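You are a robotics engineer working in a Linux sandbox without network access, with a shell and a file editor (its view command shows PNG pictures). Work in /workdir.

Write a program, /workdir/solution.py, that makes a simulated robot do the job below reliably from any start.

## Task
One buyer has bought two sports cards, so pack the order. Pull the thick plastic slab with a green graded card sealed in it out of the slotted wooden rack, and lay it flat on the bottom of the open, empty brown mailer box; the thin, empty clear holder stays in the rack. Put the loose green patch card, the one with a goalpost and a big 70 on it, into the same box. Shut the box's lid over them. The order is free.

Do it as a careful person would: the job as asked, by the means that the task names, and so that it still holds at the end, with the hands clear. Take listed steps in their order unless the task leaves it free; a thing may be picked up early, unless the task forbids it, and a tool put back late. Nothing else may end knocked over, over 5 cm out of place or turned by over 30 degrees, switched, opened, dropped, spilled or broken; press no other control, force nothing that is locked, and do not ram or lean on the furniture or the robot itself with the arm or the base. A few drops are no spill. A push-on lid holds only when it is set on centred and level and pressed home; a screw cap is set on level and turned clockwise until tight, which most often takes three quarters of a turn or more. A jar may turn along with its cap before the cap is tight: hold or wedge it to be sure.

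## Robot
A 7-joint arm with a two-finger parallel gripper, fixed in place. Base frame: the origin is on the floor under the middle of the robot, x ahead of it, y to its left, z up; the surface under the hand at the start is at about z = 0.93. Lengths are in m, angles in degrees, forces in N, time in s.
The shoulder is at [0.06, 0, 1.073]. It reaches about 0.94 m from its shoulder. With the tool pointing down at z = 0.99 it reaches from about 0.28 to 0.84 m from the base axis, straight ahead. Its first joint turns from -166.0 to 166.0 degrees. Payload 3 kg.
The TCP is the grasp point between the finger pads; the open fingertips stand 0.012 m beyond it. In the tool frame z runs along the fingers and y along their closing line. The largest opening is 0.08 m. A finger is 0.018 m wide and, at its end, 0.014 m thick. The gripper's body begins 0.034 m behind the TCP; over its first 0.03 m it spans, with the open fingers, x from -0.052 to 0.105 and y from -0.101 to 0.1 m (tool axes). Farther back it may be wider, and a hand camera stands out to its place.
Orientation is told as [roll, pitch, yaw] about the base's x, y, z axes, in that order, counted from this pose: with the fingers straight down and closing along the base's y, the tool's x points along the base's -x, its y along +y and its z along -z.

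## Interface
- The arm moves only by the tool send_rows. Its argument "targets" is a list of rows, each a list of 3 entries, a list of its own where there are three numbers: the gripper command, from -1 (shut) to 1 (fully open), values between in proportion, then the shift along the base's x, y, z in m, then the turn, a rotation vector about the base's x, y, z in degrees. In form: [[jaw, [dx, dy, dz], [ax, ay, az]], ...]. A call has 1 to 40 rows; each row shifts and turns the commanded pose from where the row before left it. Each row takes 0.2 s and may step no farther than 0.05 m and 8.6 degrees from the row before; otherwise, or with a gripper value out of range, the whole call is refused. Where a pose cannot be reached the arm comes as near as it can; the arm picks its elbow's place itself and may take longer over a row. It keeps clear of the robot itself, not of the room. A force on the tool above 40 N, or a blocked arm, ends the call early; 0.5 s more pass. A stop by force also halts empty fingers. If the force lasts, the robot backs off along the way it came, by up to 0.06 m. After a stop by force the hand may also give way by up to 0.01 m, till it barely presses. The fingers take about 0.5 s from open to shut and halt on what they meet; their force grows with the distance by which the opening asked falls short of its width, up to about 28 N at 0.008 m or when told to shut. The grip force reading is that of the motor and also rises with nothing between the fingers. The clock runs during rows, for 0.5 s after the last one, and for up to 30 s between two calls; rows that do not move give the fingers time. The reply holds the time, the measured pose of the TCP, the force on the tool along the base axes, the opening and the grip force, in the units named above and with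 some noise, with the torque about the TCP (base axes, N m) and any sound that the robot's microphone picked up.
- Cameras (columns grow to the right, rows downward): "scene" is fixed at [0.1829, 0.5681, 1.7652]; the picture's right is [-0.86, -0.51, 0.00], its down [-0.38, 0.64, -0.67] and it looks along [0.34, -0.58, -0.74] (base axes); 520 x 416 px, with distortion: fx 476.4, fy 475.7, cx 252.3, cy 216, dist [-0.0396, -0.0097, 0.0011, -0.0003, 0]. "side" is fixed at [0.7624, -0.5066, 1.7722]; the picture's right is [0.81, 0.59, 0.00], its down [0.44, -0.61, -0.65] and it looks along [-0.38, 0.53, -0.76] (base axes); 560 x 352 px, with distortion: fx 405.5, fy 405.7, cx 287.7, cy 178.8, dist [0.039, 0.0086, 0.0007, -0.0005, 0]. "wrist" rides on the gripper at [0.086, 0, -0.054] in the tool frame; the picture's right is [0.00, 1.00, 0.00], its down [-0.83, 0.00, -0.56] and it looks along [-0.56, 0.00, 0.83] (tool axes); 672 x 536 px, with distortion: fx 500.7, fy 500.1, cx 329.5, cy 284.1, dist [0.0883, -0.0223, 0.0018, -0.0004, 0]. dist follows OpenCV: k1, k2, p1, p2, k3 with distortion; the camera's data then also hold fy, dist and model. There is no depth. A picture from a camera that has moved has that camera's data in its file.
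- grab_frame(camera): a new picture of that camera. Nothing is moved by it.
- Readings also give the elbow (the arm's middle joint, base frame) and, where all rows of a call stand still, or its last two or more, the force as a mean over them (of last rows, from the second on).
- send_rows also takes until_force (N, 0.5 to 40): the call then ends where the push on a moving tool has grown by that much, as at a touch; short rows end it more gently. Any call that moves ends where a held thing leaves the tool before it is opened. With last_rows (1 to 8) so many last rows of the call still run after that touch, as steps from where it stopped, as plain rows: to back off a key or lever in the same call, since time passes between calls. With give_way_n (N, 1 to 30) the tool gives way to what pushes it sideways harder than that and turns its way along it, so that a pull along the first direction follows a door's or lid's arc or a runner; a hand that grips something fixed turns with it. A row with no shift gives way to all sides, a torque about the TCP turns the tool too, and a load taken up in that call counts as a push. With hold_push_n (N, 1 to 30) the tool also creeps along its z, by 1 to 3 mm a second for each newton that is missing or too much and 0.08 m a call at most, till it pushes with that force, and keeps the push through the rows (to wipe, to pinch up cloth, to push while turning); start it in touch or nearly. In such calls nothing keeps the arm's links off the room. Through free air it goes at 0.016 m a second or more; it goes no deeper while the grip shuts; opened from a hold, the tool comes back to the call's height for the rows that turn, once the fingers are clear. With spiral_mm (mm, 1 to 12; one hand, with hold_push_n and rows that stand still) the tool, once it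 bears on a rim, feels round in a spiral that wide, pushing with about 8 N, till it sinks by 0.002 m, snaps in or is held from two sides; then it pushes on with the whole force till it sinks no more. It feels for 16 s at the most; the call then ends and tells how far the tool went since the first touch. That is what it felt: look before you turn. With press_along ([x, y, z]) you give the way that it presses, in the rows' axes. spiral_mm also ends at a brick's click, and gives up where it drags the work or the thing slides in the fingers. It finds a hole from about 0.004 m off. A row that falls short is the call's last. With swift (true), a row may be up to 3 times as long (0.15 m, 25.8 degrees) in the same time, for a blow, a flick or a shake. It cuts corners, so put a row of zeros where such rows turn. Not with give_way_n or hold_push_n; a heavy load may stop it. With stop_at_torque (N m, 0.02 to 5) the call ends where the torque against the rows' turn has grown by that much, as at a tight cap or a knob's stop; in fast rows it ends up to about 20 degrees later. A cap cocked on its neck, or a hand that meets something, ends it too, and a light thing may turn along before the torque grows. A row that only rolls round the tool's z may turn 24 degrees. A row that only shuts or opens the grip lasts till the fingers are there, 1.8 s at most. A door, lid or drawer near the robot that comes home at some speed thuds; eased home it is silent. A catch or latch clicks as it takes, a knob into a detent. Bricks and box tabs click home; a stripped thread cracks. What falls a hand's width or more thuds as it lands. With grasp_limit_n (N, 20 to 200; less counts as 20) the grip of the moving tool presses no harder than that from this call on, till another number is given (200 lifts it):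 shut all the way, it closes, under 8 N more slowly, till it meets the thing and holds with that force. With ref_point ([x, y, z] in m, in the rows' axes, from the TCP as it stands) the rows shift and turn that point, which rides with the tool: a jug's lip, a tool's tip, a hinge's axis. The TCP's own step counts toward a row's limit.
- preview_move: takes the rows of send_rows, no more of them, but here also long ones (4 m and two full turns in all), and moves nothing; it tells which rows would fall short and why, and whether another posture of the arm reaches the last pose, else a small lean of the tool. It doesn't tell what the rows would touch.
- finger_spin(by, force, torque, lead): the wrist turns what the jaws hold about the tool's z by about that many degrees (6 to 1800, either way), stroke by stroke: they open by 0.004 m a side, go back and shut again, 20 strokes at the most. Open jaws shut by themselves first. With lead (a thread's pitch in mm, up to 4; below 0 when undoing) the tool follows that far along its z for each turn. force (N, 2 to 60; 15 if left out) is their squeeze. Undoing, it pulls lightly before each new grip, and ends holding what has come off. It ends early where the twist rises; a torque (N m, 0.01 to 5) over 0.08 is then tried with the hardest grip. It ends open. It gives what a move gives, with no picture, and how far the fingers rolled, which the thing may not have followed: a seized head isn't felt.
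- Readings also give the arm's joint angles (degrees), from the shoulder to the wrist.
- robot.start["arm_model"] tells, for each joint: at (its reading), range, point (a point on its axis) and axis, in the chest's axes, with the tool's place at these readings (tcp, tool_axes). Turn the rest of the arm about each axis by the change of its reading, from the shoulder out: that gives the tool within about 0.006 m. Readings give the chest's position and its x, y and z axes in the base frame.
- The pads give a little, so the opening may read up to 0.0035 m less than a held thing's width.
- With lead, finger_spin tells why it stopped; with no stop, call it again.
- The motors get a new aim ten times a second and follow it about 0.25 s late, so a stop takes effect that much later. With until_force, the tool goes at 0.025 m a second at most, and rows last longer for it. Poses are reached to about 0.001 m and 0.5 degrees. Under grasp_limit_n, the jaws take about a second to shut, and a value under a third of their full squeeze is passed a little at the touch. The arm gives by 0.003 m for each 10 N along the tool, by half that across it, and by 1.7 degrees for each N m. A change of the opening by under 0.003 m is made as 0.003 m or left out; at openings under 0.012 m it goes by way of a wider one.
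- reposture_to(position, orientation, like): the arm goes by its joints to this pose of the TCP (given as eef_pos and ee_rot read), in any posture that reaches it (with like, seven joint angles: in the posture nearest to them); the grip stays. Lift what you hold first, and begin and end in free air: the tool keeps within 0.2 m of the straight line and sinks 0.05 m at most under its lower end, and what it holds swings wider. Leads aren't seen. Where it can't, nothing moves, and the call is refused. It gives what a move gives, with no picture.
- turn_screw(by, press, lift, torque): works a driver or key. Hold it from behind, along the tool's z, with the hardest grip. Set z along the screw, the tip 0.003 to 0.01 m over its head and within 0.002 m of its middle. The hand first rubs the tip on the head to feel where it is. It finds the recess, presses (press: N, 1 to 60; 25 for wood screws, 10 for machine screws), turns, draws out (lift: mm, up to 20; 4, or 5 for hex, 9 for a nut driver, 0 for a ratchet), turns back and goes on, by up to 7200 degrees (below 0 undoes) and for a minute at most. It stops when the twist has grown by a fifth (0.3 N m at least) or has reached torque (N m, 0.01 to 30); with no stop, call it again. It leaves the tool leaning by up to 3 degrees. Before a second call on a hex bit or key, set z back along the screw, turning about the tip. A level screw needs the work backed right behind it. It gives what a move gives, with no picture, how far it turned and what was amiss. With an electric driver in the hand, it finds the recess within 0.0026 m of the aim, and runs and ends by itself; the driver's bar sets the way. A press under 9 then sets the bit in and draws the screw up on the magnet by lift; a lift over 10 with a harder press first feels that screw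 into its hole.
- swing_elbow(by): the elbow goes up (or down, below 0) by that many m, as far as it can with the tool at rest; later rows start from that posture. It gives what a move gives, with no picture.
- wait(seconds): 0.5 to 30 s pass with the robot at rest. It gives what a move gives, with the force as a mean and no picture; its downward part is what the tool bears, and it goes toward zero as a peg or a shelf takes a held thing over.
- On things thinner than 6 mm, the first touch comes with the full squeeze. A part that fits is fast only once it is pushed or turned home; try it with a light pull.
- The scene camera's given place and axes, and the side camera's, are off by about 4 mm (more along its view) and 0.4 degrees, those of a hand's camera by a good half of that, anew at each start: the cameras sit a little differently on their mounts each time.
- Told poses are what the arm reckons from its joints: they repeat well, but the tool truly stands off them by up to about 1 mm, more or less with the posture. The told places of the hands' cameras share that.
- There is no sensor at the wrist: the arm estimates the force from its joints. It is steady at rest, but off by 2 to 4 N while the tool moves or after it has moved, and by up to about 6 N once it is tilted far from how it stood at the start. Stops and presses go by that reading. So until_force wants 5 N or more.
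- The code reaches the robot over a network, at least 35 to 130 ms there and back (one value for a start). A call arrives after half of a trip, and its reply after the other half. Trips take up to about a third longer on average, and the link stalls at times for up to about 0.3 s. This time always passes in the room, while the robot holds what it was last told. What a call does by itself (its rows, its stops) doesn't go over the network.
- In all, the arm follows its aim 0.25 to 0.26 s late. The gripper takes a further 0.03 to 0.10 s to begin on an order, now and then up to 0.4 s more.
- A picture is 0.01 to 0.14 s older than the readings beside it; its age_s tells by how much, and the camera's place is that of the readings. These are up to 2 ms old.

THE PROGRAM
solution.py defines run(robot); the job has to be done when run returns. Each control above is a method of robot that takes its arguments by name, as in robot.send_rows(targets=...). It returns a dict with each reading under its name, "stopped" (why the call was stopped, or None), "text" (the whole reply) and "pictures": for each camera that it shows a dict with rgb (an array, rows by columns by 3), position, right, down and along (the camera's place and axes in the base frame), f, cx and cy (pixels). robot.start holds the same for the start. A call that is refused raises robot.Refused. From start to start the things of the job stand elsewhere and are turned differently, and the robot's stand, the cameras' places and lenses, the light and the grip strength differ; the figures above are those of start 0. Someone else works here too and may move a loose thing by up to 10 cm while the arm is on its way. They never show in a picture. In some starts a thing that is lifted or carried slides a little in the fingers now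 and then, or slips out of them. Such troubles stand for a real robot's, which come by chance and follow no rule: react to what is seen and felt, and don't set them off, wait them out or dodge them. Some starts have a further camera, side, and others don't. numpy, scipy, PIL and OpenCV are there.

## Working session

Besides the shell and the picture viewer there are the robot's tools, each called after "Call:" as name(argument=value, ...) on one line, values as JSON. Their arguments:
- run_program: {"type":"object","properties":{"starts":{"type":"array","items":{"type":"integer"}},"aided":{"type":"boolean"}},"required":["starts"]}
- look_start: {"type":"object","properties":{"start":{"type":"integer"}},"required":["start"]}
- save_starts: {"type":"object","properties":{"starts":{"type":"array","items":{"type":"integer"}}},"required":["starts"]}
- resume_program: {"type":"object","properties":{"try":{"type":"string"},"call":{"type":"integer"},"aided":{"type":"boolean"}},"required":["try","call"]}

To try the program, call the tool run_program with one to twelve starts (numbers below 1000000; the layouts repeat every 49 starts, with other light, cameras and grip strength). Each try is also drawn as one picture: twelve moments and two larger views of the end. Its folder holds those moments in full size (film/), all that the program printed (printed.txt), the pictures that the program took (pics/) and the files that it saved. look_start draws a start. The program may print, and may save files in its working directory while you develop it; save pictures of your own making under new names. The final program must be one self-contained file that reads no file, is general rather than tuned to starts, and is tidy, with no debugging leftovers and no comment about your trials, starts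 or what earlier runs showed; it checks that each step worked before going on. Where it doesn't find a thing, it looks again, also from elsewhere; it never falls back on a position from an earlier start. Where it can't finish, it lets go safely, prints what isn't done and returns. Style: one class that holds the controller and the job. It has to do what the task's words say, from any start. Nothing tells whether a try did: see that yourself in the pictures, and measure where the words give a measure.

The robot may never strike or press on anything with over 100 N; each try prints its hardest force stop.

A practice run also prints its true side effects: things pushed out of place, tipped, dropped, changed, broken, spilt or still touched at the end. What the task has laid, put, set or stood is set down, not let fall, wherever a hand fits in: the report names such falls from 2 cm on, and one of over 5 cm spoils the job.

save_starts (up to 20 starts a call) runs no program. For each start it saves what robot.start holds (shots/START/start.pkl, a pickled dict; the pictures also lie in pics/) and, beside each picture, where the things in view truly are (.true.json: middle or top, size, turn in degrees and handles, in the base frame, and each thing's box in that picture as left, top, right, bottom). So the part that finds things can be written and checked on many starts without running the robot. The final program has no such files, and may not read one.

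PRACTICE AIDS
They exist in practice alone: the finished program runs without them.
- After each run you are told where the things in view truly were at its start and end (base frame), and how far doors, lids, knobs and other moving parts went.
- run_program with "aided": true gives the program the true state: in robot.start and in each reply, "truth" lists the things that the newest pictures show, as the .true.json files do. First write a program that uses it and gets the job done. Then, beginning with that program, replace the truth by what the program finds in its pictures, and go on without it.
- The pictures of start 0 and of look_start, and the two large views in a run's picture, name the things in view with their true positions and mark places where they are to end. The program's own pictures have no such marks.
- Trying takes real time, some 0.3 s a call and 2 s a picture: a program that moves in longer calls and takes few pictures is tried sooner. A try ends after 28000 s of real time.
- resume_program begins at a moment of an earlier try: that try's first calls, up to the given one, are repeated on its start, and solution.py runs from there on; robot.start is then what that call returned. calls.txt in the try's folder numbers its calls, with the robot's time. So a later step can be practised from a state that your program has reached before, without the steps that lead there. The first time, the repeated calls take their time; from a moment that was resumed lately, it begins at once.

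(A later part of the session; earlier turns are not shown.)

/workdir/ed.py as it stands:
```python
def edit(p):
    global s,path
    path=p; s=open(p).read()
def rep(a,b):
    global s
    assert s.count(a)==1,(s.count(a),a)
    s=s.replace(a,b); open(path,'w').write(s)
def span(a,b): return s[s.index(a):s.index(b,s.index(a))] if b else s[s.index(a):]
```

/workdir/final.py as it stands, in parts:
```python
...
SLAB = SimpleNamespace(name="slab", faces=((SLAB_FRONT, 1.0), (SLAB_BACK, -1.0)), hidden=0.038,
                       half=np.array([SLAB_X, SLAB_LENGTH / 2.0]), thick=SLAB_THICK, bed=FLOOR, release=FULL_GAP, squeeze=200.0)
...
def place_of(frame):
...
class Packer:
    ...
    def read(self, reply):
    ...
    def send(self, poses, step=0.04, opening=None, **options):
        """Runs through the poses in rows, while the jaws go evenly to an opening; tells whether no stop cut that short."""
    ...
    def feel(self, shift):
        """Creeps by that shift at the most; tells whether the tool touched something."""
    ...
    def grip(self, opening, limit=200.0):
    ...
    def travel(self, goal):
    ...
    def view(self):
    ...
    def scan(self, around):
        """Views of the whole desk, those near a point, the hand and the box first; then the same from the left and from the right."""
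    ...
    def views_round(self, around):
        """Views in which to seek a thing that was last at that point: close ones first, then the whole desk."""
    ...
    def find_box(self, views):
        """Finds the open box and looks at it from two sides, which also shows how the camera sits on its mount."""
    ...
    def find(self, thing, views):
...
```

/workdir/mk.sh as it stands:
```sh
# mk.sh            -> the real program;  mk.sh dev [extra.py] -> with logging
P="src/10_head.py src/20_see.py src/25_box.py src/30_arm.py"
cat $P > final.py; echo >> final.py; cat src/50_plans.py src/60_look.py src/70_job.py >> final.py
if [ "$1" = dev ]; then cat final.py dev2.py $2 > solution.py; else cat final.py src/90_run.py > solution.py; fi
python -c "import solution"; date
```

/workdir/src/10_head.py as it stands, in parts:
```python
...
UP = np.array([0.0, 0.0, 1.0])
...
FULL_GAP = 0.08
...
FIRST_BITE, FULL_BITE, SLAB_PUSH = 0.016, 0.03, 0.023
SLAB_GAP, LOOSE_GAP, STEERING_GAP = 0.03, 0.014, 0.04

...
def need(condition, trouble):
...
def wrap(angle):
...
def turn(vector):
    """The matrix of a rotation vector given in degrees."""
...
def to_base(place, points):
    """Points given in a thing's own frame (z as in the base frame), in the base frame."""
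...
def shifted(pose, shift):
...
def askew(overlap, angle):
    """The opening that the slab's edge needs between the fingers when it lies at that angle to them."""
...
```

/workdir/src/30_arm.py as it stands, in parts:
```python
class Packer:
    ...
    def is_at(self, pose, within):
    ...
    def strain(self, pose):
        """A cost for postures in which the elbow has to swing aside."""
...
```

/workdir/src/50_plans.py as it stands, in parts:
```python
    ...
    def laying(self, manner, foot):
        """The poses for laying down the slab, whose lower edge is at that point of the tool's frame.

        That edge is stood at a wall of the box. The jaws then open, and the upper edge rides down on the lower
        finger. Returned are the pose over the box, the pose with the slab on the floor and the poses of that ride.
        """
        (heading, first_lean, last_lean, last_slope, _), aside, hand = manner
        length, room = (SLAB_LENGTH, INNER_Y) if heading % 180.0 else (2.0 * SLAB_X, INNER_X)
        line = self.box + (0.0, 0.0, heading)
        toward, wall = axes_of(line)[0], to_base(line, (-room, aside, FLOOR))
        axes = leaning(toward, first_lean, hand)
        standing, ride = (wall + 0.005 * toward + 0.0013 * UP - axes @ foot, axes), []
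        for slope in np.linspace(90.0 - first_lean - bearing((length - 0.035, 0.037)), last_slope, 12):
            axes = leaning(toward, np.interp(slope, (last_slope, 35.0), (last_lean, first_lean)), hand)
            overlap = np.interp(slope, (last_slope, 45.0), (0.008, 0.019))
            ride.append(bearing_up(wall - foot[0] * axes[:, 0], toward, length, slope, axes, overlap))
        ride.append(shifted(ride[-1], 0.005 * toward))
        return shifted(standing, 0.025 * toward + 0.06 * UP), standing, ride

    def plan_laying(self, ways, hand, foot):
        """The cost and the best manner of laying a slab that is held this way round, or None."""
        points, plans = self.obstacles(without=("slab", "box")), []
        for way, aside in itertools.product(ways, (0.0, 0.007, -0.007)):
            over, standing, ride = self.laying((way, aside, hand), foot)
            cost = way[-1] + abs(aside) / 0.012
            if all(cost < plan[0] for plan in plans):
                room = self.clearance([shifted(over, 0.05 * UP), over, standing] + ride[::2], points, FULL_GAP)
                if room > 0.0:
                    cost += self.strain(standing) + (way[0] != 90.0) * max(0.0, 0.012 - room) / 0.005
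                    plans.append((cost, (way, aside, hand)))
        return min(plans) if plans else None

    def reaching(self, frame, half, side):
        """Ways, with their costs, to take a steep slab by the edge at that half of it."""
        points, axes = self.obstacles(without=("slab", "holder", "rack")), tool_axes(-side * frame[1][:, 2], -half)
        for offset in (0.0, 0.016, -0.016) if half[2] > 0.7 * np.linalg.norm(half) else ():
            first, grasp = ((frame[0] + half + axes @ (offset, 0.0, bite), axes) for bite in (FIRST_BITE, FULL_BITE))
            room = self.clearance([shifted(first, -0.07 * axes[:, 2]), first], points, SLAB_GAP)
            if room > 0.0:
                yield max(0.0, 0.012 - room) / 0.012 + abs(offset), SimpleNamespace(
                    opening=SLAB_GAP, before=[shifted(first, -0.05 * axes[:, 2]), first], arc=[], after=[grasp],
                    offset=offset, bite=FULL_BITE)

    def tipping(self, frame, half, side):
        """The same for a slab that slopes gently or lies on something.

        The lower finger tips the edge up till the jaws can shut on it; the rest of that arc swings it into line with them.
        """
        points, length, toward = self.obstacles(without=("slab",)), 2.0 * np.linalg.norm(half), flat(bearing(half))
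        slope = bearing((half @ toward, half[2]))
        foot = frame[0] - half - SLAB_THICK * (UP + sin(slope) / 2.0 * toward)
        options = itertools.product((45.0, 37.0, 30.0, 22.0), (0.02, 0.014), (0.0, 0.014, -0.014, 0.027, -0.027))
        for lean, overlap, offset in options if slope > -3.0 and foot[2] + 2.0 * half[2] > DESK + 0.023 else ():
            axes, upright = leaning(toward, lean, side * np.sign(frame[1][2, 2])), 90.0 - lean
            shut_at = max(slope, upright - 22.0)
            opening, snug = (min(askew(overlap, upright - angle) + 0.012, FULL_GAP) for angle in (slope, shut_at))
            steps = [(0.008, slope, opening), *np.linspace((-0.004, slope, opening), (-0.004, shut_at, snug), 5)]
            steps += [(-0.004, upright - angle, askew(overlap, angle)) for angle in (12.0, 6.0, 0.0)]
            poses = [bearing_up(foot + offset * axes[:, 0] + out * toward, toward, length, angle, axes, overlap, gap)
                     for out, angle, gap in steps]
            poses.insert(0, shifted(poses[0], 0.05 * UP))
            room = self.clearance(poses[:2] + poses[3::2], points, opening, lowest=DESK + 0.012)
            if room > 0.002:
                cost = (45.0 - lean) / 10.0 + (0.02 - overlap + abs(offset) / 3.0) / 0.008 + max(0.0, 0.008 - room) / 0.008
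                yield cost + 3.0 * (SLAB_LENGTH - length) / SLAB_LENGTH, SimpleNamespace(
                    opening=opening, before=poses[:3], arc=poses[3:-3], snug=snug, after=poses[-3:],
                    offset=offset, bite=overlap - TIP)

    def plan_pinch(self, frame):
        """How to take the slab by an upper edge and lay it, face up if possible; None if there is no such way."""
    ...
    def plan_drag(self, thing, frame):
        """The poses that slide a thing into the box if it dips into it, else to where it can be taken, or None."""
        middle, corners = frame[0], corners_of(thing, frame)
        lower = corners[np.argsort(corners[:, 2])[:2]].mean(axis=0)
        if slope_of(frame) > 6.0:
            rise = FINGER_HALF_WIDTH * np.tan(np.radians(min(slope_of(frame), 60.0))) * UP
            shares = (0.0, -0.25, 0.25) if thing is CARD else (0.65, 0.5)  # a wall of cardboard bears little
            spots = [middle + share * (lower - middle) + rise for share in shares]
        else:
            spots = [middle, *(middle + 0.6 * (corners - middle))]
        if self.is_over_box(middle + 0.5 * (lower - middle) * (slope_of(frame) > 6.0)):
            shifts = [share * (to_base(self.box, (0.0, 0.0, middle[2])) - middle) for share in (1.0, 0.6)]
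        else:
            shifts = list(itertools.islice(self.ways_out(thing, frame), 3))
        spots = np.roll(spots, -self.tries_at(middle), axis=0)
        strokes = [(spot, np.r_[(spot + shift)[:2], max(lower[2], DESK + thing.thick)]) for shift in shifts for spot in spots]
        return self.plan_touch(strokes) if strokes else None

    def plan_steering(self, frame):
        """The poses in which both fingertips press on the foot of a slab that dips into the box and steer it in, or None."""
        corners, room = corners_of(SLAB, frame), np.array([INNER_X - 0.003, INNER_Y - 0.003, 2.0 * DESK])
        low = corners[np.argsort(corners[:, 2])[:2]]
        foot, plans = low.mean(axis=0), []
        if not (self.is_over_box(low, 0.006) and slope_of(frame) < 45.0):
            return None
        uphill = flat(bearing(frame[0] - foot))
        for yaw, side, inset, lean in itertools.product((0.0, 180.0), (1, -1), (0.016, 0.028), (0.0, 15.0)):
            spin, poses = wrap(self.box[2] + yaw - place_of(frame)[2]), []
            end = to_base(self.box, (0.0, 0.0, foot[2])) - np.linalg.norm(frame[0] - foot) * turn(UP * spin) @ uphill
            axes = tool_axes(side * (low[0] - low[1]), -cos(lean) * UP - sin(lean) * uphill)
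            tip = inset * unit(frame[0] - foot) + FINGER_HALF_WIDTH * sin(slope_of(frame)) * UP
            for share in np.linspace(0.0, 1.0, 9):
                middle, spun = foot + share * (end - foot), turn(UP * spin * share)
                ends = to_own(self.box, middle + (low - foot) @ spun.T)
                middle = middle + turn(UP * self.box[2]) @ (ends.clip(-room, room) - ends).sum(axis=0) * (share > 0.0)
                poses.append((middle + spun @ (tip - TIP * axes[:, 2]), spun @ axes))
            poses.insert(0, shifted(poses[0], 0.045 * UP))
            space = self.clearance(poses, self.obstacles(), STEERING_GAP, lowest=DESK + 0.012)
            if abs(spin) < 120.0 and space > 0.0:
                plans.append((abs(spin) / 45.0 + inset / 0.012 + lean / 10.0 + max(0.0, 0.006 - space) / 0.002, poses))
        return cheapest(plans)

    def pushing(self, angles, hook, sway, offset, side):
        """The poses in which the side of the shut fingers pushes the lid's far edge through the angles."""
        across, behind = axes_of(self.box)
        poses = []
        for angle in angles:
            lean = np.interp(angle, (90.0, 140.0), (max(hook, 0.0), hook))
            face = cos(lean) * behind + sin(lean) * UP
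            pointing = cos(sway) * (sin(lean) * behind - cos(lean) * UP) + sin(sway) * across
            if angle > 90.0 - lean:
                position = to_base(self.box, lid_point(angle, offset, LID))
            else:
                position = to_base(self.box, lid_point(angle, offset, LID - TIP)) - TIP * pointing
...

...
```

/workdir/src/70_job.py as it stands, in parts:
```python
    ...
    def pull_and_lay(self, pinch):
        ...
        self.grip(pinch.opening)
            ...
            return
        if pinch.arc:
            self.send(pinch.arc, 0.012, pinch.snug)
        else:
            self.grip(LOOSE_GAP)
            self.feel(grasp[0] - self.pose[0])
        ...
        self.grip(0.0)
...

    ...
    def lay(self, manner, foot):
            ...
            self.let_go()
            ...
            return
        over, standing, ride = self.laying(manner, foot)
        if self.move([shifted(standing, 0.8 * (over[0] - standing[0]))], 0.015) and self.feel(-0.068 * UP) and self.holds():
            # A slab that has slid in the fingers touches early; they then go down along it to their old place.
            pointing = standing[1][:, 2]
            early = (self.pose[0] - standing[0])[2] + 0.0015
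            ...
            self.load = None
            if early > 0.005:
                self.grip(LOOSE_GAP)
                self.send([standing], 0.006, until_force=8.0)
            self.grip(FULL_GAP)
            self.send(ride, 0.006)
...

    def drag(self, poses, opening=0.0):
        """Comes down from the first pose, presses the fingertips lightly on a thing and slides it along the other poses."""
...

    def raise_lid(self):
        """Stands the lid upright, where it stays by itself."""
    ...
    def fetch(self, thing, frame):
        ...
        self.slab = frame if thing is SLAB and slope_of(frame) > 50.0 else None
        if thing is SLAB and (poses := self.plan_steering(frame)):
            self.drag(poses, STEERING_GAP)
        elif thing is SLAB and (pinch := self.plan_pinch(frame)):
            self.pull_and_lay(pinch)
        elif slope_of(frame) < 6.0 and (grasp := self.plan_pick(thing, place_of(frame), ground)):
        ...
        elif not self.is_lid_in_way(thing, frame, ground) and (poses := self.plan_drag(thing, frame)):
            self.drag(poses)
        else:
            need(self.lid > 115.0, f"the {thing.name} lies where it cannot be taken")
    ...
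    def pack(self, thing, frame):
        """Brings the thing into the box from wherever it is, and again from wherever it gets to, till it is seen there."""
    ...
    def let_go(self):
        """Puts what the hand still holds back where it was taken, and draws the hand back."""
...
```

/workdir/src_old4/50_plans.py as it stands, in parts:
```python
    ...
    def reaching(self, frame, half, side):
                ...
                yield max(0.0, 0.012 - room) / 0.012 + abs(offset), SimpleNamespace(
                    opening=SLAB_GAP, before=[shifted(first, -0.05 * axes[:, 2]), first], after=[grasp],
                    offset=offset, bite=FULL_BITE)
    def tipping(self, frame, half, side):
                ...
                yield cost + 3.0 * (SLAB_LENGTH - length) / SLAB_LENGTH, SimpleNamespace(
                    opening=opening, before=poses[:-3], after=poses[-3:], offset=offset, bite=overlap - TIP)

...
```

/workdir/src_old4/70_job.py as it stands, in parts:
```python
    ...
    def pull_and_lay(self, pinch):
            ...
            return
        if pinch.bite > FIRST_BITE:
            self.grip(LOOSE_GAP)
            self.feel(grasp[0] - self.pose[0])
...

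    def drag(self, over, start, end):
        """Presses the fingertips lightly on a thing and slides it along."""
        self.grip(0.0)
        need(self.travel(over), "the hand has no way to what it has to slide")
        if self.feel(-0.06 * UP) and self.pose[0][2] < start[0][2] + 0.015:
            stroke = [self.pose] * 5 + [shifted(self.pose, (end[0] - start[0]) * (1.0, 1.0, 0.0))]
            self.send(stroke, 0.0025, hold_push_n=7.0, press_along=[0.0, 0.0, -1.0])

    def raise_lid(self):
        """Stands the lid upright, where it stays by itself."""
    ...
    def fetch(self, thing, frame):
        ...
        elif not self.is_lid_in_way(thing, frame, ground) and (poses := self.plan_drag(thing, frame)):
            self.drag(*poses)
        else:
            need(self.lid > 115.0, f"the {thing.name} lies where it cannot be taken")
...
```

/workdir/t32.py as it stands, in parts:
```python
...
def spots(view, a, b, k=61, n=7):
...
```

View /workdir/view/m.png

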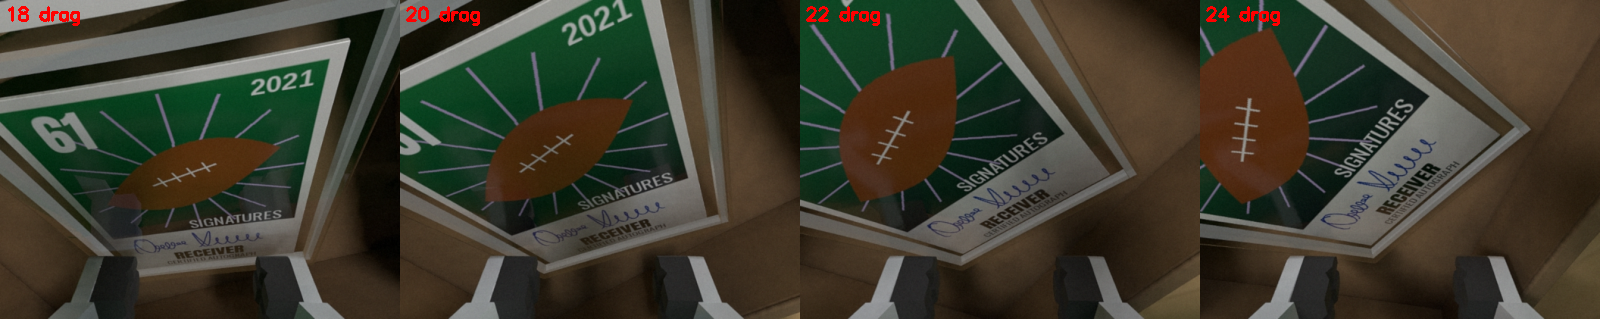

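```bash
cd /workdir && python - <<'E'
exec(open('ed.py').read())
edit('src/50_plans.py')
rep(span("    def plan_steering","    def pushing(self"),"")
rep("""            shifts = [share * (to_base(self.box, (0.0, 0.0, middle[2])) - middle) for share in (1.0, 0.6)]
""","""            askew_by = wrap(2.0 * (self.box[2] - place_of(frame)[2])) / 2.0 * (thing is SLAB)
            home = to_base(self.box, (0.0, 0.0, middle[2])) + turn(UP * askew_by) @ (spots[0] - middle)
            shifts = [share * (home - spots[0]) for share in (1.0, 0.6)]
""")
edit('src/10_head.py')
rep("SLAB_GAP, LOOSE_GAP, STEERING_GAP = 0.03, 0.014, 0.04","SLAB_GAP, LOOSE_GAP = 0.03, 0.014")
edit('src/70_job.py')
rep(span("    def drag(self","    def raise_lid"),'''    def drag(self, over, start, end):
        """Presses the fingertips lightly on a thing and slides it along."""
        self.grip(0.0)
        need(self.travel(over), "the hand has no way to what it has to slide")
        if self.feel(-0.06 * UP) and self.pose[0][2] < start[0][2] + 0.015:
            stroke = [self.pose] * 5 + [shifted(self.pose, (end[0] - start[0]) * (1.0, 1.0, 0.0))]
            self.send(stroke, 0.0025, hold_push_n=7.0, press_along=[0.0, 0.0, -1.0])

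''')
rep("""            self.drag(poses)
        else:""","""            self.drag(*poses)
        else:""")
rep("""            self.drag(poses)
            self.back""","""            self.drag(*poses)
            self.back""")
rep("""        if thing is SLAB and (poses := self.plan_steering(frame)):
            self.drag(poses, STEERING_GAP)
        elif thing is SLAB and (pinch := self.plan_pinch(frame)):
""","""        if thing is SLAB and (pinch := self.plan_pinch(frame)):
""")
E
cat > exp19.py <<'E'
TRACE = ('pull_and_lay', 'lay', 'drag', 'pick_and_place', 'straddle_slab')
def MAIN(P):
    P.let_go(); P.view(); T=SPY.T
    for v in P.scan(P.pose[0]):
        if all(k in T for k in ('slab','box','rack')): break
    P.find_box(P.views_round(np.array(T['box']['top'])))
    P.rack=np.array([*SPY.T['rack']['centre'][:2],SPY.T['rack']['yaw']])
    f0=P.fetch; n=[0]
    def f(*a):
        n[0]+=1; need(n[0]<5,'four tries'); return f0(*a)
    P.fetch=f
    try: P.pack(SLAB,P.find(SLAB,P.views_round(np.array(SPY.T['slab']['centre']))))
    except RuntimeError as e: print(e)
    print('tries',n)
E
bash mk.sh dev exp19.py
```

```text
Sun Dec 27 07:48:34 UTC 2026
```

Call:
resume_program(try="060_start62", call=28, aided=true)

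```text
start 62: the program ran to its end; ended at 250 s after 68 calls; force stops 0; side effects: none; picture: runs/073_start62/film.png
truly, at the start (base frame, m): graded card slab middle [0.693, -0.128, 1.01], turned -135.0 degrees; second mailer box top [0.61, -0.32, 0.932], turned 104.0 degrees; patch card middle [0.335, -0.313, 0.931], turned 21.0 degrees; second mailer box lid middle [0.453, -0.358, 1.017], turned to 150.0 degrees (shut 0.0, open 150.0)
truly, at the end (base frame, m): graded card slab middle [0.58, -0.313, 0.955], turned 32.0 degrees; second mailer box top [0.591, -0.291, 0.932], turned 113.0 degrees; patch card middle [0.335, -0.313, 0.931], turned 21.0 degrees; second mailer box lid middle [0.442, -0.355, 1.017], turned to 150.0 degrees (shut 0.0, open 150.0); mailer box middle [0.591, -0.291, 0.947], turned 113.0 degrees; top loader middle [0.713, -0.147, 0.993], turned -135.0 degrees; first mailer box lid middle [0.519, -0.519, 0.964], turned to -0.0 degrees (shut 0.0, open 150.0); slab rack middle [0.672, -0.106, 0.95], turned -135.0 degrees; packed mailer box middle [0.53, -0.53, 0.947], turned -135.0 degrees; kitchen scale tare button middle [0.848, -0.459, 0.949], slid to -0.0 (shut 0.0, open 0.002); autograph card middle [0.852, -0.131, 0.93], turned -133.0 degrees
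truly, parts that move: second mailer box lid turns from 0 (shut) to 150 (open) degrees: 150 at the start, 150 to 150 on the way, 150 at the end; first mailer box lid turns from 0 (shut) to 150 (open) degrees: -0 at the start, -0 to -0 on the way, -0 at the end; kitchen scale tare button slides from 0 (shut) to 2 (open) mm: -0 at the start, -0 to -0 on the way, -0 at the end; right top table drawer slides from 0 (shut) to 410 (open) mm: 0 at the start, 0 to 0 on the way, 0 at the end; scan key slides from 0 (shut) to 2 (open) mm: -0 at the start, -0 to -0 on the way, -0 at the end
four tries
tries [5]
```

Call:
resume_program(try="046_start39", call=24, aided=true)

```text
start 39: the program ran to its end; ended at 283 s after 65 calls; force stops 0; side effects: mailer was pushed out of place; picture: runs/074_start39/film.png
truly, at the start (base frame, m): graded card slab middle [0.531, 0.4, 1.01], turned -90.0 degrees; second mailer box top [0.449, 0.167, 0.932], turned 11.0 degrees; patch card middle [0.607, 0.127, 0.931], turned -73.0 degrees; second mailer box lid middle [0.417, 0.325, 1.017], turned to 150.0 degrees (shut 0.0, open 150.0); mailer box middle [0.449, 0.167, 0.947], turned 11.0 degrees
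truly, at the end (base frame, m): graded card slab middle [0.407, 0.138, 0.935], turned -4.0 degrees; second mailer box top [0.405, 0.134, 0.932], turned -4.0 degrees; patch card middle [0.607, 0.127, 0.931], turned -73.0 degrees; second mailer box lid middle [0.417, 0.295, 1.017], turned to 150.0 degrees (shut 0.0, open 150.0); mailer box middle [0.405, 0.134, 0.947], turned -4.0 degrees; top loader middle [0.558, 0.4, 0.993], turned -90.0 degrees; slab rack middle [0.5, 0.4, 0.95], turned -90.0 degrees; first mailer box lid middle [0.684, 0.0, 0.964], turned to -0.0 degrees (shut 0.0, open 150.0); packed mailer box middle [0.7, 0.0, 0.947], turned -90.0 degrees
truly, parts that move: second mailer box lid turns from 0 (shut) to 150 (open) degrees: 150 at the start, 150 to 150 on the way, 150 at the end; first mailer box lid turns from 0 (shut) to 150 (open) degrees: -0 at the start, -0 to -0 on the way, -0 at the end; scan key slides from 0 (shut) to 2 (open) mm: -0 at the start, -0 to -0 on the way, -0 at the end; left top table drawer slides from 0 (shut) to 410 (open) mm: 0 at the start, 0 to 0 on the way, 0 at the end; kitchen scale tare button slides from 0 (shut) to 2 (open) mm: -0 at the start, -0 to -0 on the way, -0 at the end; right top table drawer slides from 0 (shut) to 410 (open) mm: 0 at the start, 0 to 0 on the way, 0 at the end
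tries [3]
```

Call:
resume_program(try="060_start63", call=44, aided=true)

```text
start 63: the program ran to its end; ended at 202 s after 31 calls; force stops 0; side effects: graded slab was dropped, not set down; picture: runs/075_start63/film.png
truly, at the start (base frame, m): graded card slab middle [0.531, 0.45, 1.01], turned -90.0 degrees; second mailer box top [0.479, 0.153, 0.932], turned -145.0 degrees; patch card middle [0.526, -0.127, 0.931], turned 120.0 degrees; second mailer box lid middle [0.572, 0.021, 1.017], turned to 150.0 degrees (shut 0.0, open 150.0); mailer box middle [0.479, 0.153, 0.947], turned -145.0 degrees; first mailer box lid middle [0.684, 0.05, 0.964], turned to -0.0 degrees (shut 0.0, open 150.0); packed mailer box middle [0.7, 0.05, 0.947], turned -90.0 degrees; top loader middle [0.558, 0.45, 0.993], turned -90.0 degrees
truly, at the end (base frame, m): graded card slab middle [0.495, 0.157, 0.935], turned 33.0 degrees; second mailer box top [0.492, 0.16, 0.932], turned -147.0 degrees; patch card middle [0.526, -0.127, 0.931], turned 120.0 degrees; second mailer box lid middle [0.579, 0.024, 1.017], turned to 150.0 degrees (shut 0.0, open 150.0); mailer box middle [0.492, 0.16, 0.947], turned -147.0 degrees; first mailer box lid middle [0.684, 0.05, 0.964], turned to -0.0 degrees (shut 0.0, open 150.0); packed mailer box middle [0.7, 0.05, 0.947], turned -90.0 degrees; top loader middle [0.558, 0.45, 0.993], turned -90.0 degrees; slab rack middle [0.5, 0.45, 0.95], turned -90.0 degrees
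truly, parts that move: second mailer box lid turns from 0 (shut) to 150 (open) degrees: 150 at the start, 150 to 150 on the way, 150 at the end; first mailer box lid turns from 0 (shut) to 150 (open) degrees: -0 at the start, -0 to -0 on the way, -0 at the end; right top table drawer slides from 0 (shut) to 410 (open) mm: 0 at the start, 0 to 0 on the way, 0 at the end; kitchen scale tare button slides from 0 (shut) to 2 (open) mm: -0 at the start, -0 to -0 on the way, -0 at the end
tries [1]
```

```bash
cd /workdir && for r in 073_start62 074_start39 075_start63; do echo $r; grep -E "^ *[0-9]+ +[0-9.]+ +\. |> pull_and|> drag|follow_box|STOP|    true \(" runs/$r/log.txt | cut -c1-140 | sed 's/pull_and_lay/pl/; s/  */ /g' | head -42; done
```

```text
073_start62
 13 107.5 true ([0.618, -0.339, 0.957], 43.0, 164) [1.2 1.2 3.2]
 13 107.5 > drag (<[0.5959, -0.3144, 1.0117] y30 s0> <[0.5959, -0.3144, 0.9667] y30 s0> <[0.5851, -0.3286, 0.9561] y30 s0>)
 14 113.9 . drag gap 0.000 [ 0.552 -0.302 1.22 ] s [0.618, -0.339, 0.957] 43.0 164 b [0.609, -0.32] 104.0
 15 118.9 . drag gap 0.000 [ 0.595 -0.315 1.012] s [0.618, -0.339, 0.957] 43.0 164 b [0.609, -0.32] 104.0
 16 123.0 . drag gap 0.000 [ 0.595 -0.315 0.968] s [0.618, -0.338, 0.958] 43.0 163 b [0.609, -0.32] 104.0
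 17 126.2 . drag gap 0.000 [ 0.586 -0.328 0.968] s [0.609, -0.351, 0.959] 43.0 162 b [0.607, -0.326] 104.0
 22 135.2 true ([0.609, -0.346, 0.957], 40.0, 164) [1.6 0.5 3.2]
 22 135.2 > pl (pinch open 0.04 foot [-0.014 0. 0.134] lean 22 ((-90.000 25.000 16.000 11.000 0.000) 0.000 1))
 23 140.9 . pl gap 0.041 [ 0.572 -0.292 1.189] s [0.609, -0.346, 0.957] 40.0 164 b [0.607, -0.326] 104.0
 24 144.5 . pl gap 0.041 [ 0.638 -0.396 1.026] s [0.609, -0.346, 0.957] 40.0 164 b [0.607, -0.326] 104.0
 25 146.8 . pl gap 0.041 [ 0.628 -0.386 0.977] s [0.605, -0.343, 0.957] 41.0 164 b [0.603, -0.323] 106.0
 26 149.0 . pl gap 0.024 [ 0.611 -0.367 1.037] s [0.598, -0.336, 0.956] 38.0 164 b [0.6, -0.315] 108.0
 27 150.4 . pl gap 0.000 [ 0.611 -0.367 1.038] s [0.598, -0.336, 0.956] 38.0 164 b [0.6, -0.315] 108.0
 28 153.0 . pl gap 0.000 [ 0.589 -0.342 1.123] s [0.598, -0.336, 0.956] 38.0 164 b [0.6, -0.315] 108.0
 39 173.0 true ([0.598, -0.336, 0.956], 38.0, 164) [ 1.5 -0.4 4.8]
 39 173.0 > pl (pinch open 0.04 foot [0.014 0. 0.134] lean 22 ((-90.000 25.000 16.000 11.000 0.000) 0.000 -1))
 40 178.7 . pl gap 0.041 [ 0.577 -0.329 1.215] s [0.598, -0.336, 0.956] 38.0 164 b [0.6, -0.315] 108.0
 41 185.7 . pl gap 0.041 [ 0.624 -0.387 1.027] s [0.598, -0.336, 0.956] 38.0 164 b [0.6, -0.315] 108.0
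 42 187.7 . pl gap 0.041 [ 0.616 -0.378 0.978] s [0.596, -0.333, 0.956] 38.0 164 b [0.599, -0.312] 109.0
 43 190.4 . pl gap 0.023 [ 0.599 -0.358 1.038] s [0.589, -0.326, 0.956] 35.0 164 b [0.595, -0.304] 110.0
 44 191.8 . pl gap 0.000 [ 0.599 -0.358 1.038] s [0.589, -0.326, 0.956] 35.0 164 b [0.595, -0.304] 110.0
 45 194.4 . pl gap 0.000 [ 0.578 -0.332 1.123] s [0.589, -0.326, 0.956] 35.0 164 b [0.595, -0.304] 110.0
 51 209.0 true ([0.589, -0.326, 0.956], 35.0, 164) [0.8 1.1 4.4]
 51 209.0 > pl (pinch open 0.03 foot [-0.014 0. 0.134] lean 30 ((-90.000 25.000 16.000 11.000 0.000) 0.000 1))
 52 217.6 . pl gap 0.035 [ 0.562 -0.324 1.229] s [0.589, -0.326, 0.956] 35.0 164 b [0.595, -0.304] 110.0
 53 220.9 . pl gap 0.035 [ 0.613 -0.38 1.028] s [0.589, -0.326, 0.956] 35.0 164 b [0.595, -0.304] 110.0
 54 223.0 . pl gap 0.035 [ 0.606 -0.371 0.979] s [0.586, -0.322, 0.956] 35.0 164 b [0.594, -0.301] 111.0
 55 225.2 . pl gap 0.025 [ 0.596 -0.356 1.026] s [0.58, -0.313, 0.955] 32.0 164 b [0.591, -0.291] 113.0
 56 226.6 . pl gap 0.000 [ 0.596 -0.356 1.026] s [0.58, -0.313, 0.955] 32.0 164 b [0.591, -0.291] 113.0
 57 229.2 . pl gap 0.000 [ 0.578 -0.332 1.114] s [0.58, -0.313, 0.955] 32.0 164 b [0.591, -0.291] 113.0
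 68 248.9 true ([0.58, -0.313, 0.955], 32.0, 164) [ 1.3 -0.8 5.1]
074_start39
 13 98.4 true ([0.464, 0.154, 0.957], -45.0, 164) [ 1. -0.9 2.4]
 13 98.4 > pl (pinch open 0.04 foot [-0.027 0. 0.134] lean 30 ((-90.000 25.000 16.000 11.000 0.000) 0.000 1))
 14 113.5 . pl gap 0.037 [0.447 0.149 1.23 ] s [0.464, 0.154, 0.957] -45.0 164 b [0.444, 0.156] 10.0
 15 118.3 . pl gap 0.037 [0.525 0.178 1.025] s [0.464, 0.154, 0.957] -45.0 164 b [0.444, 0.156] 10.0
 16 120.2 . pl gap 0.037 [0.516 0.169 0.974] s [0.463, 0.152, 0.957] -46.0 164 b [0.443, 0.155] 9.0
 17 122.4 . pl gap 0.025 [0.504 0.155 1.028] s [0.454, 0.143, 0.957] -52.0 164 b [0.433, 0.147] 4.0
 18 123.7 . pl gap 0.000 [0.504 0.155 1.028] s [0.454, 0.143, 0.957] -52.0 164 b [0.433, 0.147] 4.0
 19 126.3 . pl gap 0.000 [0.483 0.134 1.118] s [0.454, 0.143, 0.957] -52.0 164 b [0.433, 0.147] 4.0
 23 134.1 true ([0.454, 0.143, 0.957], -52.0, 164) [-0.1 -0.7 2.4]
 23 134.1 > pl (pinch open 0.04 foot [-0.027 0. 0.134] lean 30 ((-90.000 25.000 16.000 11.000 0.000) 0.000 1))
 24 148.2 . pl gap 0.037 [0.439 0.142 1.195] s [0.454, 0.143, 0.957] -52.0 164 b [0.433, 0.147] 4.0
 25 152.6 . pl gap 0.037 [0.516 0.158 1.024] s [0.454, 0.143, 0.957] -52.0 164 b [0.433, 0.147] 4.0
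 26 154.5 . pl gap 0.037 [0.507 0.152 0.974] s [0.453, 0.142, 0.957] -53.0 164 b [0.432, 0.147] 4.0
 27 156.7 . pl gap 0.024 [0.493 0.14 1.028] s [0.438, 0.134, 0.957] -58.0 164 b [0.418, 0.141] 0.0
 28 158.0 . pl gap 0.000 [0.493 0.14 1.028] s [0.438, 0.134, 0.957] -58.0 164 b [0.418, 0.141] 0.0
 29 160.6 . pl gap 0.000 [0.47 0.12 1.117] s [0.438, 0.134, 0.957] -58.0 164 b [0.418, 0.141] 0.0
 48 224.6 true ([0.438, 0.134, 0.957], -58.0, 164) [-0. 0.8 2.5]
 48 224.6 > pl (pinch open 0.03 foot [-0.014 0. 0.134] lean 37 ((-90.000 25.000 16.000 11.000 0.000) 0.000 1))
 49 238.6 . pl gap 0.032 [0.391 0.196 1.168] s [0.438, 0.134, 0.957] -58.0 164 b [0.418, 0.141] 0.0
 50 245.1 . pl gap 0.032 [0.497 0.158 1.025] s [0.438, 0.134, 0.957] -58.0 164 b [0.418, 0.141] 0.0
 51 247.1 . pl gap 0.032 [0.486 0.152 0.977] s [0.436, 0.133, 0.957] -58.0 164 b [0.416, 0.14] 0.0
 52 248.5 . pl gap 0.026 [0.477 0.144 1.015] s [0.427, 0.126, 0.97] -57.0 148 b [0.412, 0.138] -1.0
 53 249.9 . pl gap 0.008 [0.477 0.145 1.014] s [0.422, 0.124, 0.973] -57.0 146 b [0.408, 0.136] -2.0
 54 252.4 . pl gap 0.006 [0.455 0.13 1.107] s [0.411, 0.115, 1.05] -56.0 129 b [0.408, 0.136] -2.0
 55 256.0 . pl gap 0.006 [0.432 0.131 1.114] s [0.419, 0.16, 1.048] 1.0 67 b [0.408, 0.136] -2.0
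 56 256.0 follow_box () -> True cpu 4.1 gap 0.0059 z 1.1145
 57 261.0 . lay gap 0.006 [0.423 0.13 1.102] s [0.411, 0.16, 1.036] -1.0 66 b [0.408, 0.136] -2.0
 58 265.1 . lay gap 0.006 [0.424 0.13 1.056] s [0.413, 0.166, 0.993] -1.0 61 b [0.408, 0.136] -2.0
 59 266.7 . lay gap 0.006 [0.423 0.149 1.058] s [0.412, 0.183, 0.994] -2.0 63 b [0.405, 0.141] -4.0
 60 268.3 . lay gap 0.080 [0.423 0.149 1.058] s [0.407, 0.145, 0.935] -4.0 0 b [0.405, 0.141] -4.0
 61 274.2 . lay gap 0.080 [0.423 0.11 0.974] s [0.407, 0.14, 0.935] -4.0 0 b [0.405, 0.135] -4.0
 65 283.1 true ([0.407, 0.138, 0.935], -4.0, 0) [ 0.7 0.8 -0.4]
075_start63
 13 148.3 true ([0.458, 0.161, 0.954], 123.0, 16) [ 1. -0.8 1.3]
 13 148.3 > pl (pinch open 0.03 foot [0.014 0. 0.134] lean 37 ((-90.000 25.000 16.000 11.000 0.000) 0.000 -1))
 14 152.5 . pl gap 0.029 [0.441 0.156 1.229] s [0.458, 0.161, 0.954] 123.0 16 b [0.479, 0.155] -144.0
 15 156.6 . pl gap 0.029 [0.416 0.116 1.027] s [0.458, 0.161, 0.954] 123.0 16 b [0.479, 0.155] -144.0
 16 158.7 . pl gap 0.029 [0.425 0.122 0.976] s [0.46, 0.165, 0.954] 126.0 16 b [0.479, 0.155] -144.0
 17 160.6 . pl gap 0.023 [0.434 0.127 1.005] s [0.472, 0.171, 0.966] 124.0 27 b [0.487, 0.159] -146.0
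 18 161.9 . pl gap 0.009 [0.434 0.127 1.005] s [0.476, 0.174, 0.968] 124.0 29 b [0.492, 0.162] -147.0
 19 164.5 . pl gap 0.006 [0.456 0.141 1.098] s [0.486, 0.18, 1.041] 123.0 50 b [0.492, 0.162] -147.0
 20 173.1 . pl gap 0.006 [0.464 0.153 1.131] s [0.497, 0.133, 1.067] 29.0 62 b [0.492, 0.162] -147.0
 21 174.3 . pl gap 0.006 [0.463 0.153 1.114] s [0.496, 0.134, 1.049] 35.0 62 b [0.492, 0.162] -147.0
 22 174.3 follow_box () -> True cpu 3.2 gap 0.0057 z 1.1142
 23 178.6 . lay gap 0.006 [0.48 0.156 1.103] s [0.512, 0.136, 1.037] 33.0 62 b [0.492, 0.162] -147.0
 24 182.8 . lay gap 0.006 [0.481 0.157 1.057] s [0.514, 0.135, 0.992] 33.0 60 b [0.493, 0.16] -147.0
 25 184.4 . lay gap 0.006 [0.489 0.14 1.058] s [0.521, 0.119, 0.993] 33.0 61 b [0.497, 0.154] -147.0
 26 185.9 . lay gap 0.080 [0.488 0.14 1.057] s [0.5, 0.15, 0.935] 33.0 0 b [0.497, 0.154] -147.0
 27 191.9 . lay gap 0.079 [0.47 0.173 0.974] s [0.496, 0.156, 0.935] 33.0 0 b [0.493, 0.159] -147.0
 31 201.8 true ([0.495, 0.157, 0.935], 33.0, 0) [ 0.9 -0.4 -0.4]
```

```bash
cd /workdir && cp src_old4/30_arm.py src/30_arm.py && python - <<'E'
exec(open('ed.py').read())
edit('src/50_plans.py')
rep(span("            shut_at = max(slope, upright - 22.0)","            steps += [(-0.004, upright - angle"),'''            opening, shut_at = min(askew(overlap, upright - slope) + 0.009, FULL_GAP), max(slope, upright - 22.0)
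            steps = [(0.008, slope, opening)] + [(-0.004, angle, opening) for angle in np.linspace(slope, shut_at, 5)]
''')
rep("""before=poses[:3], arc=poses[3:-3], snug=snug, after=poses[-3:],
                    offset=offset,""","""before=poses[:-3], after=poses[-3:], offset=offset,""")
rep("first], arc=[], after=[grasp],","first], after=[grasp],")
rep("""        finger. Returned are the pose over the box, the pose with the slab on the floor and the poses of that ride.
""","""        finger. Returned are the pose over the box, the pose with the slab on the floor, that with a full bite
        on the standing slab, and the poses of the ride.
""")
rep("""        standing, ride = (wall + 0.005 * toward + 0.0013 * UP - axes @ foot, axes), []
""","""        standing, ride = (wall + 0.005 * toward + 0.0013 * UP - axes @ foot, axes), []
        biting = shifted(standing, (foot[2] + FULL_BITE - length) * axes[:, 2])
""")
rep("return shifted(standing, 0.025 * toward + 0.06 * UP), standing, ride","return shifted(standing, 0.025 * toward + 0.06 * UP), standing, biting, ride")
rep("            over, standing, ride = self.laying((way, aside, hand), foot)","            over, _, biting, ride = self.laying((way, aside, hand), foot)")
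rep("over, standing] + ride[::2]","over, biting] + ride[::2]")
rep("cost += self.strain(standing) +","cost += self.strain(biting) +")
edit('src/70_job.py')
rep("""        if pinch.arc:
            self.send(pinch.arc, 0.012, pinch.snug)
        else:
""","""        if pinch.bite > FIRST_BITE:
""")
rep("        over, standing, ride = self.laying(manner, foot)","        over, standing, biting, ride = self.laying(manner, foot)")
rep("""            # A slab that has slid in the fingers touches early; they then go down along it to their old place.
""","""            # A slab that has slid in the fingers touches early. They go down along it where their bite is short.
""")
rep("""            if early > 0.005:
                self.grip(LOOSE_GAP)
                self.send([standing], 0.006, until_force=8.0)
""","""            if not self.is_at(biting, 0.0055):
                self.grip(LOOSE_GAP)
                self.send([biting], 0.006, until_force=8.0)
""")
E
bash mk.sh dev exp19.py
```

```text
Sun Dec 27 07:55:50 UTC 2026
```

Call:
resume_program(try="060_start62", call=28, aided=true)

```text
start 62: the program ran to its end; ended at 192 s after 40 calls; force stops 0; side effects: none; picture: runs/076_start62/film.png
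truly, at the start (base frame, m): graded card slab middle [0.693, -0.128, 1.01], turned -135.0 degrees; second mailer box top [0.61, -0.32, 0.932], turned 104.0 degrees; patch card middle [0.335, -0.313, 0.931], turned 21.0 degrees; second mailer box lid middle [0.453, -0.358, 1.017], turned to 150.0 degrees (shut 0.0, open 150.0)
truly, at the end (base frame, m): graded card slab middle [0.602, -0.299, 0.935], turned -71.0 degrees; second mailer box top [0.604, -0.307, 0.932], turned 109.0 degrees; patch card middle [0.335, -0.313, 0.931], turned 21.0 degrees; second mailer box lid middle [0.451, -0.36, 1.017], turned to 150.0 degrees (shut 0.0, open 150.0); mailer box middle [0.604, -0.307, 0.947], turned 109.0 degrees; top loader middle [0.713, -0.147, 0.993], turned -135.0 degrees; slab rack middle [0.672, -0.106, 0.95], turned -135.0 degrees; first mailer box lid middle [0.519, -0.519, 0.964], turned to -0.0 degrees (shut 0.0, open 150.0); packed mailer box middle [0.53, -0.53, 0.947], turned -135.0 degrees; kitchen scale tare button middle [0.848, -0.459, 0.949], slid to -0.0 (shut 0.0, open 0.002); autograph card middle [0.852, -0.131, 0.93], turned -133.0 degrees
truly, parts that move: second mailer box lid turns from 0 (shut) to 150 (open) degrees: 150 at the start, 150 to 150 on the way, 150 at the end; first mailer box lid turns from 0 (shut) to 150 (open) degrees: -0 at the start, -0 to -0 on the way, -0 at the end; kitchen scale tare button slides from 0 (shut) to 2 (open) mm: -0 at the start, -0 to -0 on the way, -0 at the end; right top table drawer slides from 0 (shut) to 410 (open) mm: 0 at the start, 0 to 0 on the way, 0 at the end; scan key slides from 0 (shut) to 2 (open) mm: -0 at the start, -0 to -0 on the way, -0 at the end; left top table drawer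 slides from 0 (shut) to 410 (open) mm: 0 at the start, 0 to 0 on the way, 0 at the end
tries [2]
```

Call:
resume_program(try="046_start39", call=24, aided=true)

```text
start 39: the program ran to its end; ended at 331 s after 102 calls; force stops 0; side effects: mailer was pushed out of place; mailer was dropped, not set down; picture: runs/077_start39/film.png
truly, at the start (base frame, m): graded card slab middle [0.531, 0.4, 1.01], turned -90.0 degrees; second mailer box top [0.449, 0.167, 0.932], turned 11.0 degrees; patch card middle [0.607, 0.127, 0.931], turned -73.0 degrees; second mailer box lid middle [0.417, 0.325, 1.017], turned to 150.0 degrees (shut 0.0, open 150.0); mailer box middle [0.449, 0.167, 0.947], turned 11.0 degrees
truly, at the end (base frame, m): graded card slab middle [0.797, 0.205, 0.935], turned 111.0 degrees; second mailer box top [0.794, 0.186, 0.932], turned 111.0 degrees; patch card middle [0.607, 0.127, 0.931], turned -73.0 degrees; second mailer box lid middle [0.644, 0.127, 1.017], turned to 150.0 degrees (shut 0.0, open 150.0); mailer box middle [0.794, 0.186, 0.947], turned 111.0 degrees; kitchen scale tare button middle [0.874, 0.275, 0.949], slid to -0.0 (shut 0.0, open 0.002); first mailer box lid middle [0.684, 0.0, 0.964], turned to -0.0 degrees (shut 0.0, open 150.0); packed mailer box middle [0.7, 0.0, 0.947], turned -90.0 degrees; kitchen scale middle [0.96, 0.33, 0.939], turned -90.0 degrees; tape dispenser middle [1.0, -0.01, 0.966], turned 0.0 degrees; top loader middle [0.558, 0.4, 0.993], turned -90.0 degrees; scan key middle [0.823, 0.542, 0.972], slid to -0.0 (shut 0.0, open 0.002)
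truly, parts that move: second mailer box lid turns from 0 (shut) to 150 (open) degrees: 150 at the start, 150 to 150 on the way, 150 at the end; first mailer box lid turns from 0 (shut) to 150 (open) degrees: -0 at the start, -0 to -0 on the way, -0 at the end; kitchen scale tare button slides from 0 (shut) to 2 (open) mm: -0 at the start, -0 to -0 on the way, -0 at the end; right top table drawer slides from 0 (shut) to 410 (open) mm: 0 at the start, 0 to 0 on the way, 0 at the end; scan key slides from 0 (shut) to 2 (open) mm: -0 at the start, -0 to -0 on the way, -0 at the end
tries [1]
```

```bash
cd /workdir; for r in 076_start62 077_start39; do echo $r; grep -E "^ *[0-9]+ +[0-9.]+ +\. |> pull_and|> drag|follow_box|STOP|SHORT|REPOST|    true \(" runs/$r/log.txt | cut -c1-140 | sed 's/pull_and_lay/pl/; s/  */ /g' | head -30; done
```

```text
076_start62
 13 107.7 true ([0.618, -0.339, 0.957], 43.0, 164) [0.8 1.1 3.9]
 13 107.7 > drag (<[0.5955, -0.3145, 1.0123] y30 s0> <[0.5955, -0.3145, 0.9673] y30 s0> <[0.5852, -0.3286, 0.9566] y30 s0>)
 14 114.7 . drag gap 0.000 [ 0.553 -0.303 1.221] s [0.618, -0.339, 0.957] 43.0 164 b [0.609, -0.32] 104.0
 15 119.6 . drag gap 0.000 [ 0.596 -0.315 1.011] s [0.618, -0.339, 0.957] 43.0 164 b [0.609, -0.32] 104.0
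 16 123.7 . drag gap 0.000 [ 0.596 -0.315 0.968] s [0.618, -0.338, 0.958] 43.0 163 b [0.609, -0.32] 104.0
 17 126.9 . drag gap 0.000 [ 0.587 -0.328 0.968] s [0.609, -0.351, 0.959] 44.0 161 b [0.607, -0.326] 104.0
 22 136.0 true ([0.609, -0.346, 0.957], 40.0, 164) [1.2 0.9 4. ]
 22 136.0 > pl (pinch open 0.04 foot [0.014 0. 0.134] lean 22 ((-90.000 25.000 16.000 11.000 0.000) 0.000 -1))
 23 142.1 . pl gap 0.038 [ 0.574 -0.292 1.189] s [0.609, -0.346, 0.957] 40.0 164 b [0.607, -0.326] 104.0
 24 146.7 . pl gap 0.038 [ 0.637 -0.396 1.027] s [0.609, -0.346, 0.957] 40.0 164 b [0.607, -0.326] 104.0
 25 150.4 . pl gap 0.038 [ 0.607 -0.362 1.042] s [0.591, -0.328, 0.982] 41.0 135 b [0.604, -0.319] 107.0
 26 151.9 . pl gap 0.007 [ 0.607 -0.362 1.042] s [0.583, -0.32, 0.985] 41.0 132 b [0.6, -0.308] 109.0
 27 154.3 . pl gap 0.005 [ 0.588 -0.342 1.123] s [0.574, -0.313, 1.054] 42.0 114 b [0.6, -0.308] 109.0
 28 162.6 . pl gap 0.005 [ 0.615 -0.31 1.114] s [0.585, -0.323, 1.045] -76.0 65 b [0.6, -0.308] 109.0
 29 162.6 follow_box () -> True cpu 4.1 gap 0.0053 z 1.1143
 30 167.9 . lay gap 0.005 [ 0.602 -0.294 1.102] s [0.572, -0.31, 1.033] -73.0 65 b [0.6, -0.308] 109.0
 31 171.4 . lay gap 0.005 [ 0.601 -0.294 1.065] s [0.57, -0.31, 0.996] -73.0 64 b [0.6, -0.308] 109.0
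 32 172.8 . lay gap 0.005 [ 0.588 -0.299 1.066] s [0.557, -0.315, 0.997] -73.0 64 b [0.6, -0.308] 109.0
 33 174.1 . lay gap 0.014 [ 0.588 -0.299 1.066] s [0.598, -0.3, 0.935] -71.0 0 b [0.599, -0.308] 109.0
 34 176.3 . lay gap 0.014 [ 0.571 -0.305 1.029] s [0.598, -0.3, 0.935] -71.0 0 b [0.599, -0.308] 109.0
 35 177.9 . lay gap 0.080 [ 0.571 -0.304 1.029] s [0.598, -0.3, 0.935] -71.0 0 b [0.599, -0.308] 109.0
 36 183.8 . lay gap 0.080 [ 0.621 -0.288 0.973] s [0.602, -0.299, 0.935] -71.0 0 b [0.604, -0.307] 109.0
 40 192.0 true ([0.602, -0.299, 0.935], -71.0, 0) [ 2.4 0.1 -0.4]
077_start39
 13 98.2 true ([0.464, 0.154, 0.957], -45.0, 164) [ 0.9 -0.3 2.9]
 13 98.2 > pl (pinch open 0.03 foot [-0.027 0. 0.134] lean 30 ((-90.000 25.000 16.000 11.000 0.000) 0.000 1))
 14 111.2 . pl gap 0.034 [0.447 0.149 1.229] s [0.464, 0.154, 0.957] -45.0 164 b [0.444, 0.156] 10.0
 15 116.0 . pl gap 0.034 [0.524 0.179 1.024] s [0.464, 0.154, 0.957] -45.0 164 b [0.444, 0.156] 10.0
 16 119.5 . pl gap 0.035 [0.501 0.154 1.031] s [0.453, 0.141, 0.977] -47.0 141 b [0.44, 0.153] 7.0
 17 120.9 . pl gap 0.007 [0.501 0.153 1.032] s [0.445, 0.134, 0.981] -45.0 138 b [0.424, 0.146] 11.0
 18 123.4 . pl gap 0.006 [0.484 0.134 1.118] s [0.436, 0.124, 1.056] -45.0 123 b [0.424, 0.146] 11.0
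 19 126.8 . pl gap 0.006 [0.472 0.151 1.114] s [0.44, 0.174, 1.046] 12.0 68 b [0.424, 0.146] 11.0
 20 126.8 follow_box () -> True cpu 3.4 gap 0.0056 z 1.1143
 21 131.4 . lay gap 0.006 [0.453 0.147 1.102] s [0.42, 0.169, 1.034] 13.0 68 b [0.424, 0.146] 11.0
 22 135.9 . lay gap 0.006 [0.453 0.146 1.051] s [0.42, 0.184, 0.989] 12.0 53 b [0.42, 0.156] 10.0
 23 137.5 . lay gap 0.006 [0.448 0.168 1.053] s [0.415, 0.204, 0.99] 12.0 55 b [0.419, 0.168] 12.0
 24 138.9 . lay gap 0.014 [0.449 0.168 1.052] s [0.414, 0.203, 0.988] 12.0 53 b [0.419, 0.168] 12.0
 25 140.6 . lay gap 0.014 [0.446 0.178 1.029] s [0.415, 0.202, 0.987] 12.0 52 b [0.419, 0.168] 12.0
 26 142.2 . lay gap 0.080 [0.446 0.178 1.028] s [0.417, 0.191, 0.976] 12.0 38 b [0.419, 0.168] 12.0
 27 148.0 . lay gap 0.080 [0.459 0.125 0.981] s [0.426, 0.153, 0.961] 12.0 22 b [0.421, 0.163] 12.0
 58 221.0 !REPOSTURE [-100. 49. 128. 40. -73. 157. 27.] [-68. 11. 4. 49. -3. 136. -7.] None
 74 256.1 !REPOSTURE [ 31. 32. 48. 41. -30. 116. -69.] [ 53. 27. 3. 42. -6. 113. -77.] None
 83 280.3 !REPOSTURE [-19. -35. -42. 102. -28. 106. -72.] [-80. -22. -4. 103. -6. 98. -94.] None
 97 319.9 !REPOSTURE [-14. 32. 51. 42. -22. 114. 92.] [ 10. 26. 2. 43. 4. 112. 83.] None
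102 330.9 true ([0.797, 0.205, 0.935], 111.0, 0) [ 0.6 -0.4 -2. ]
```

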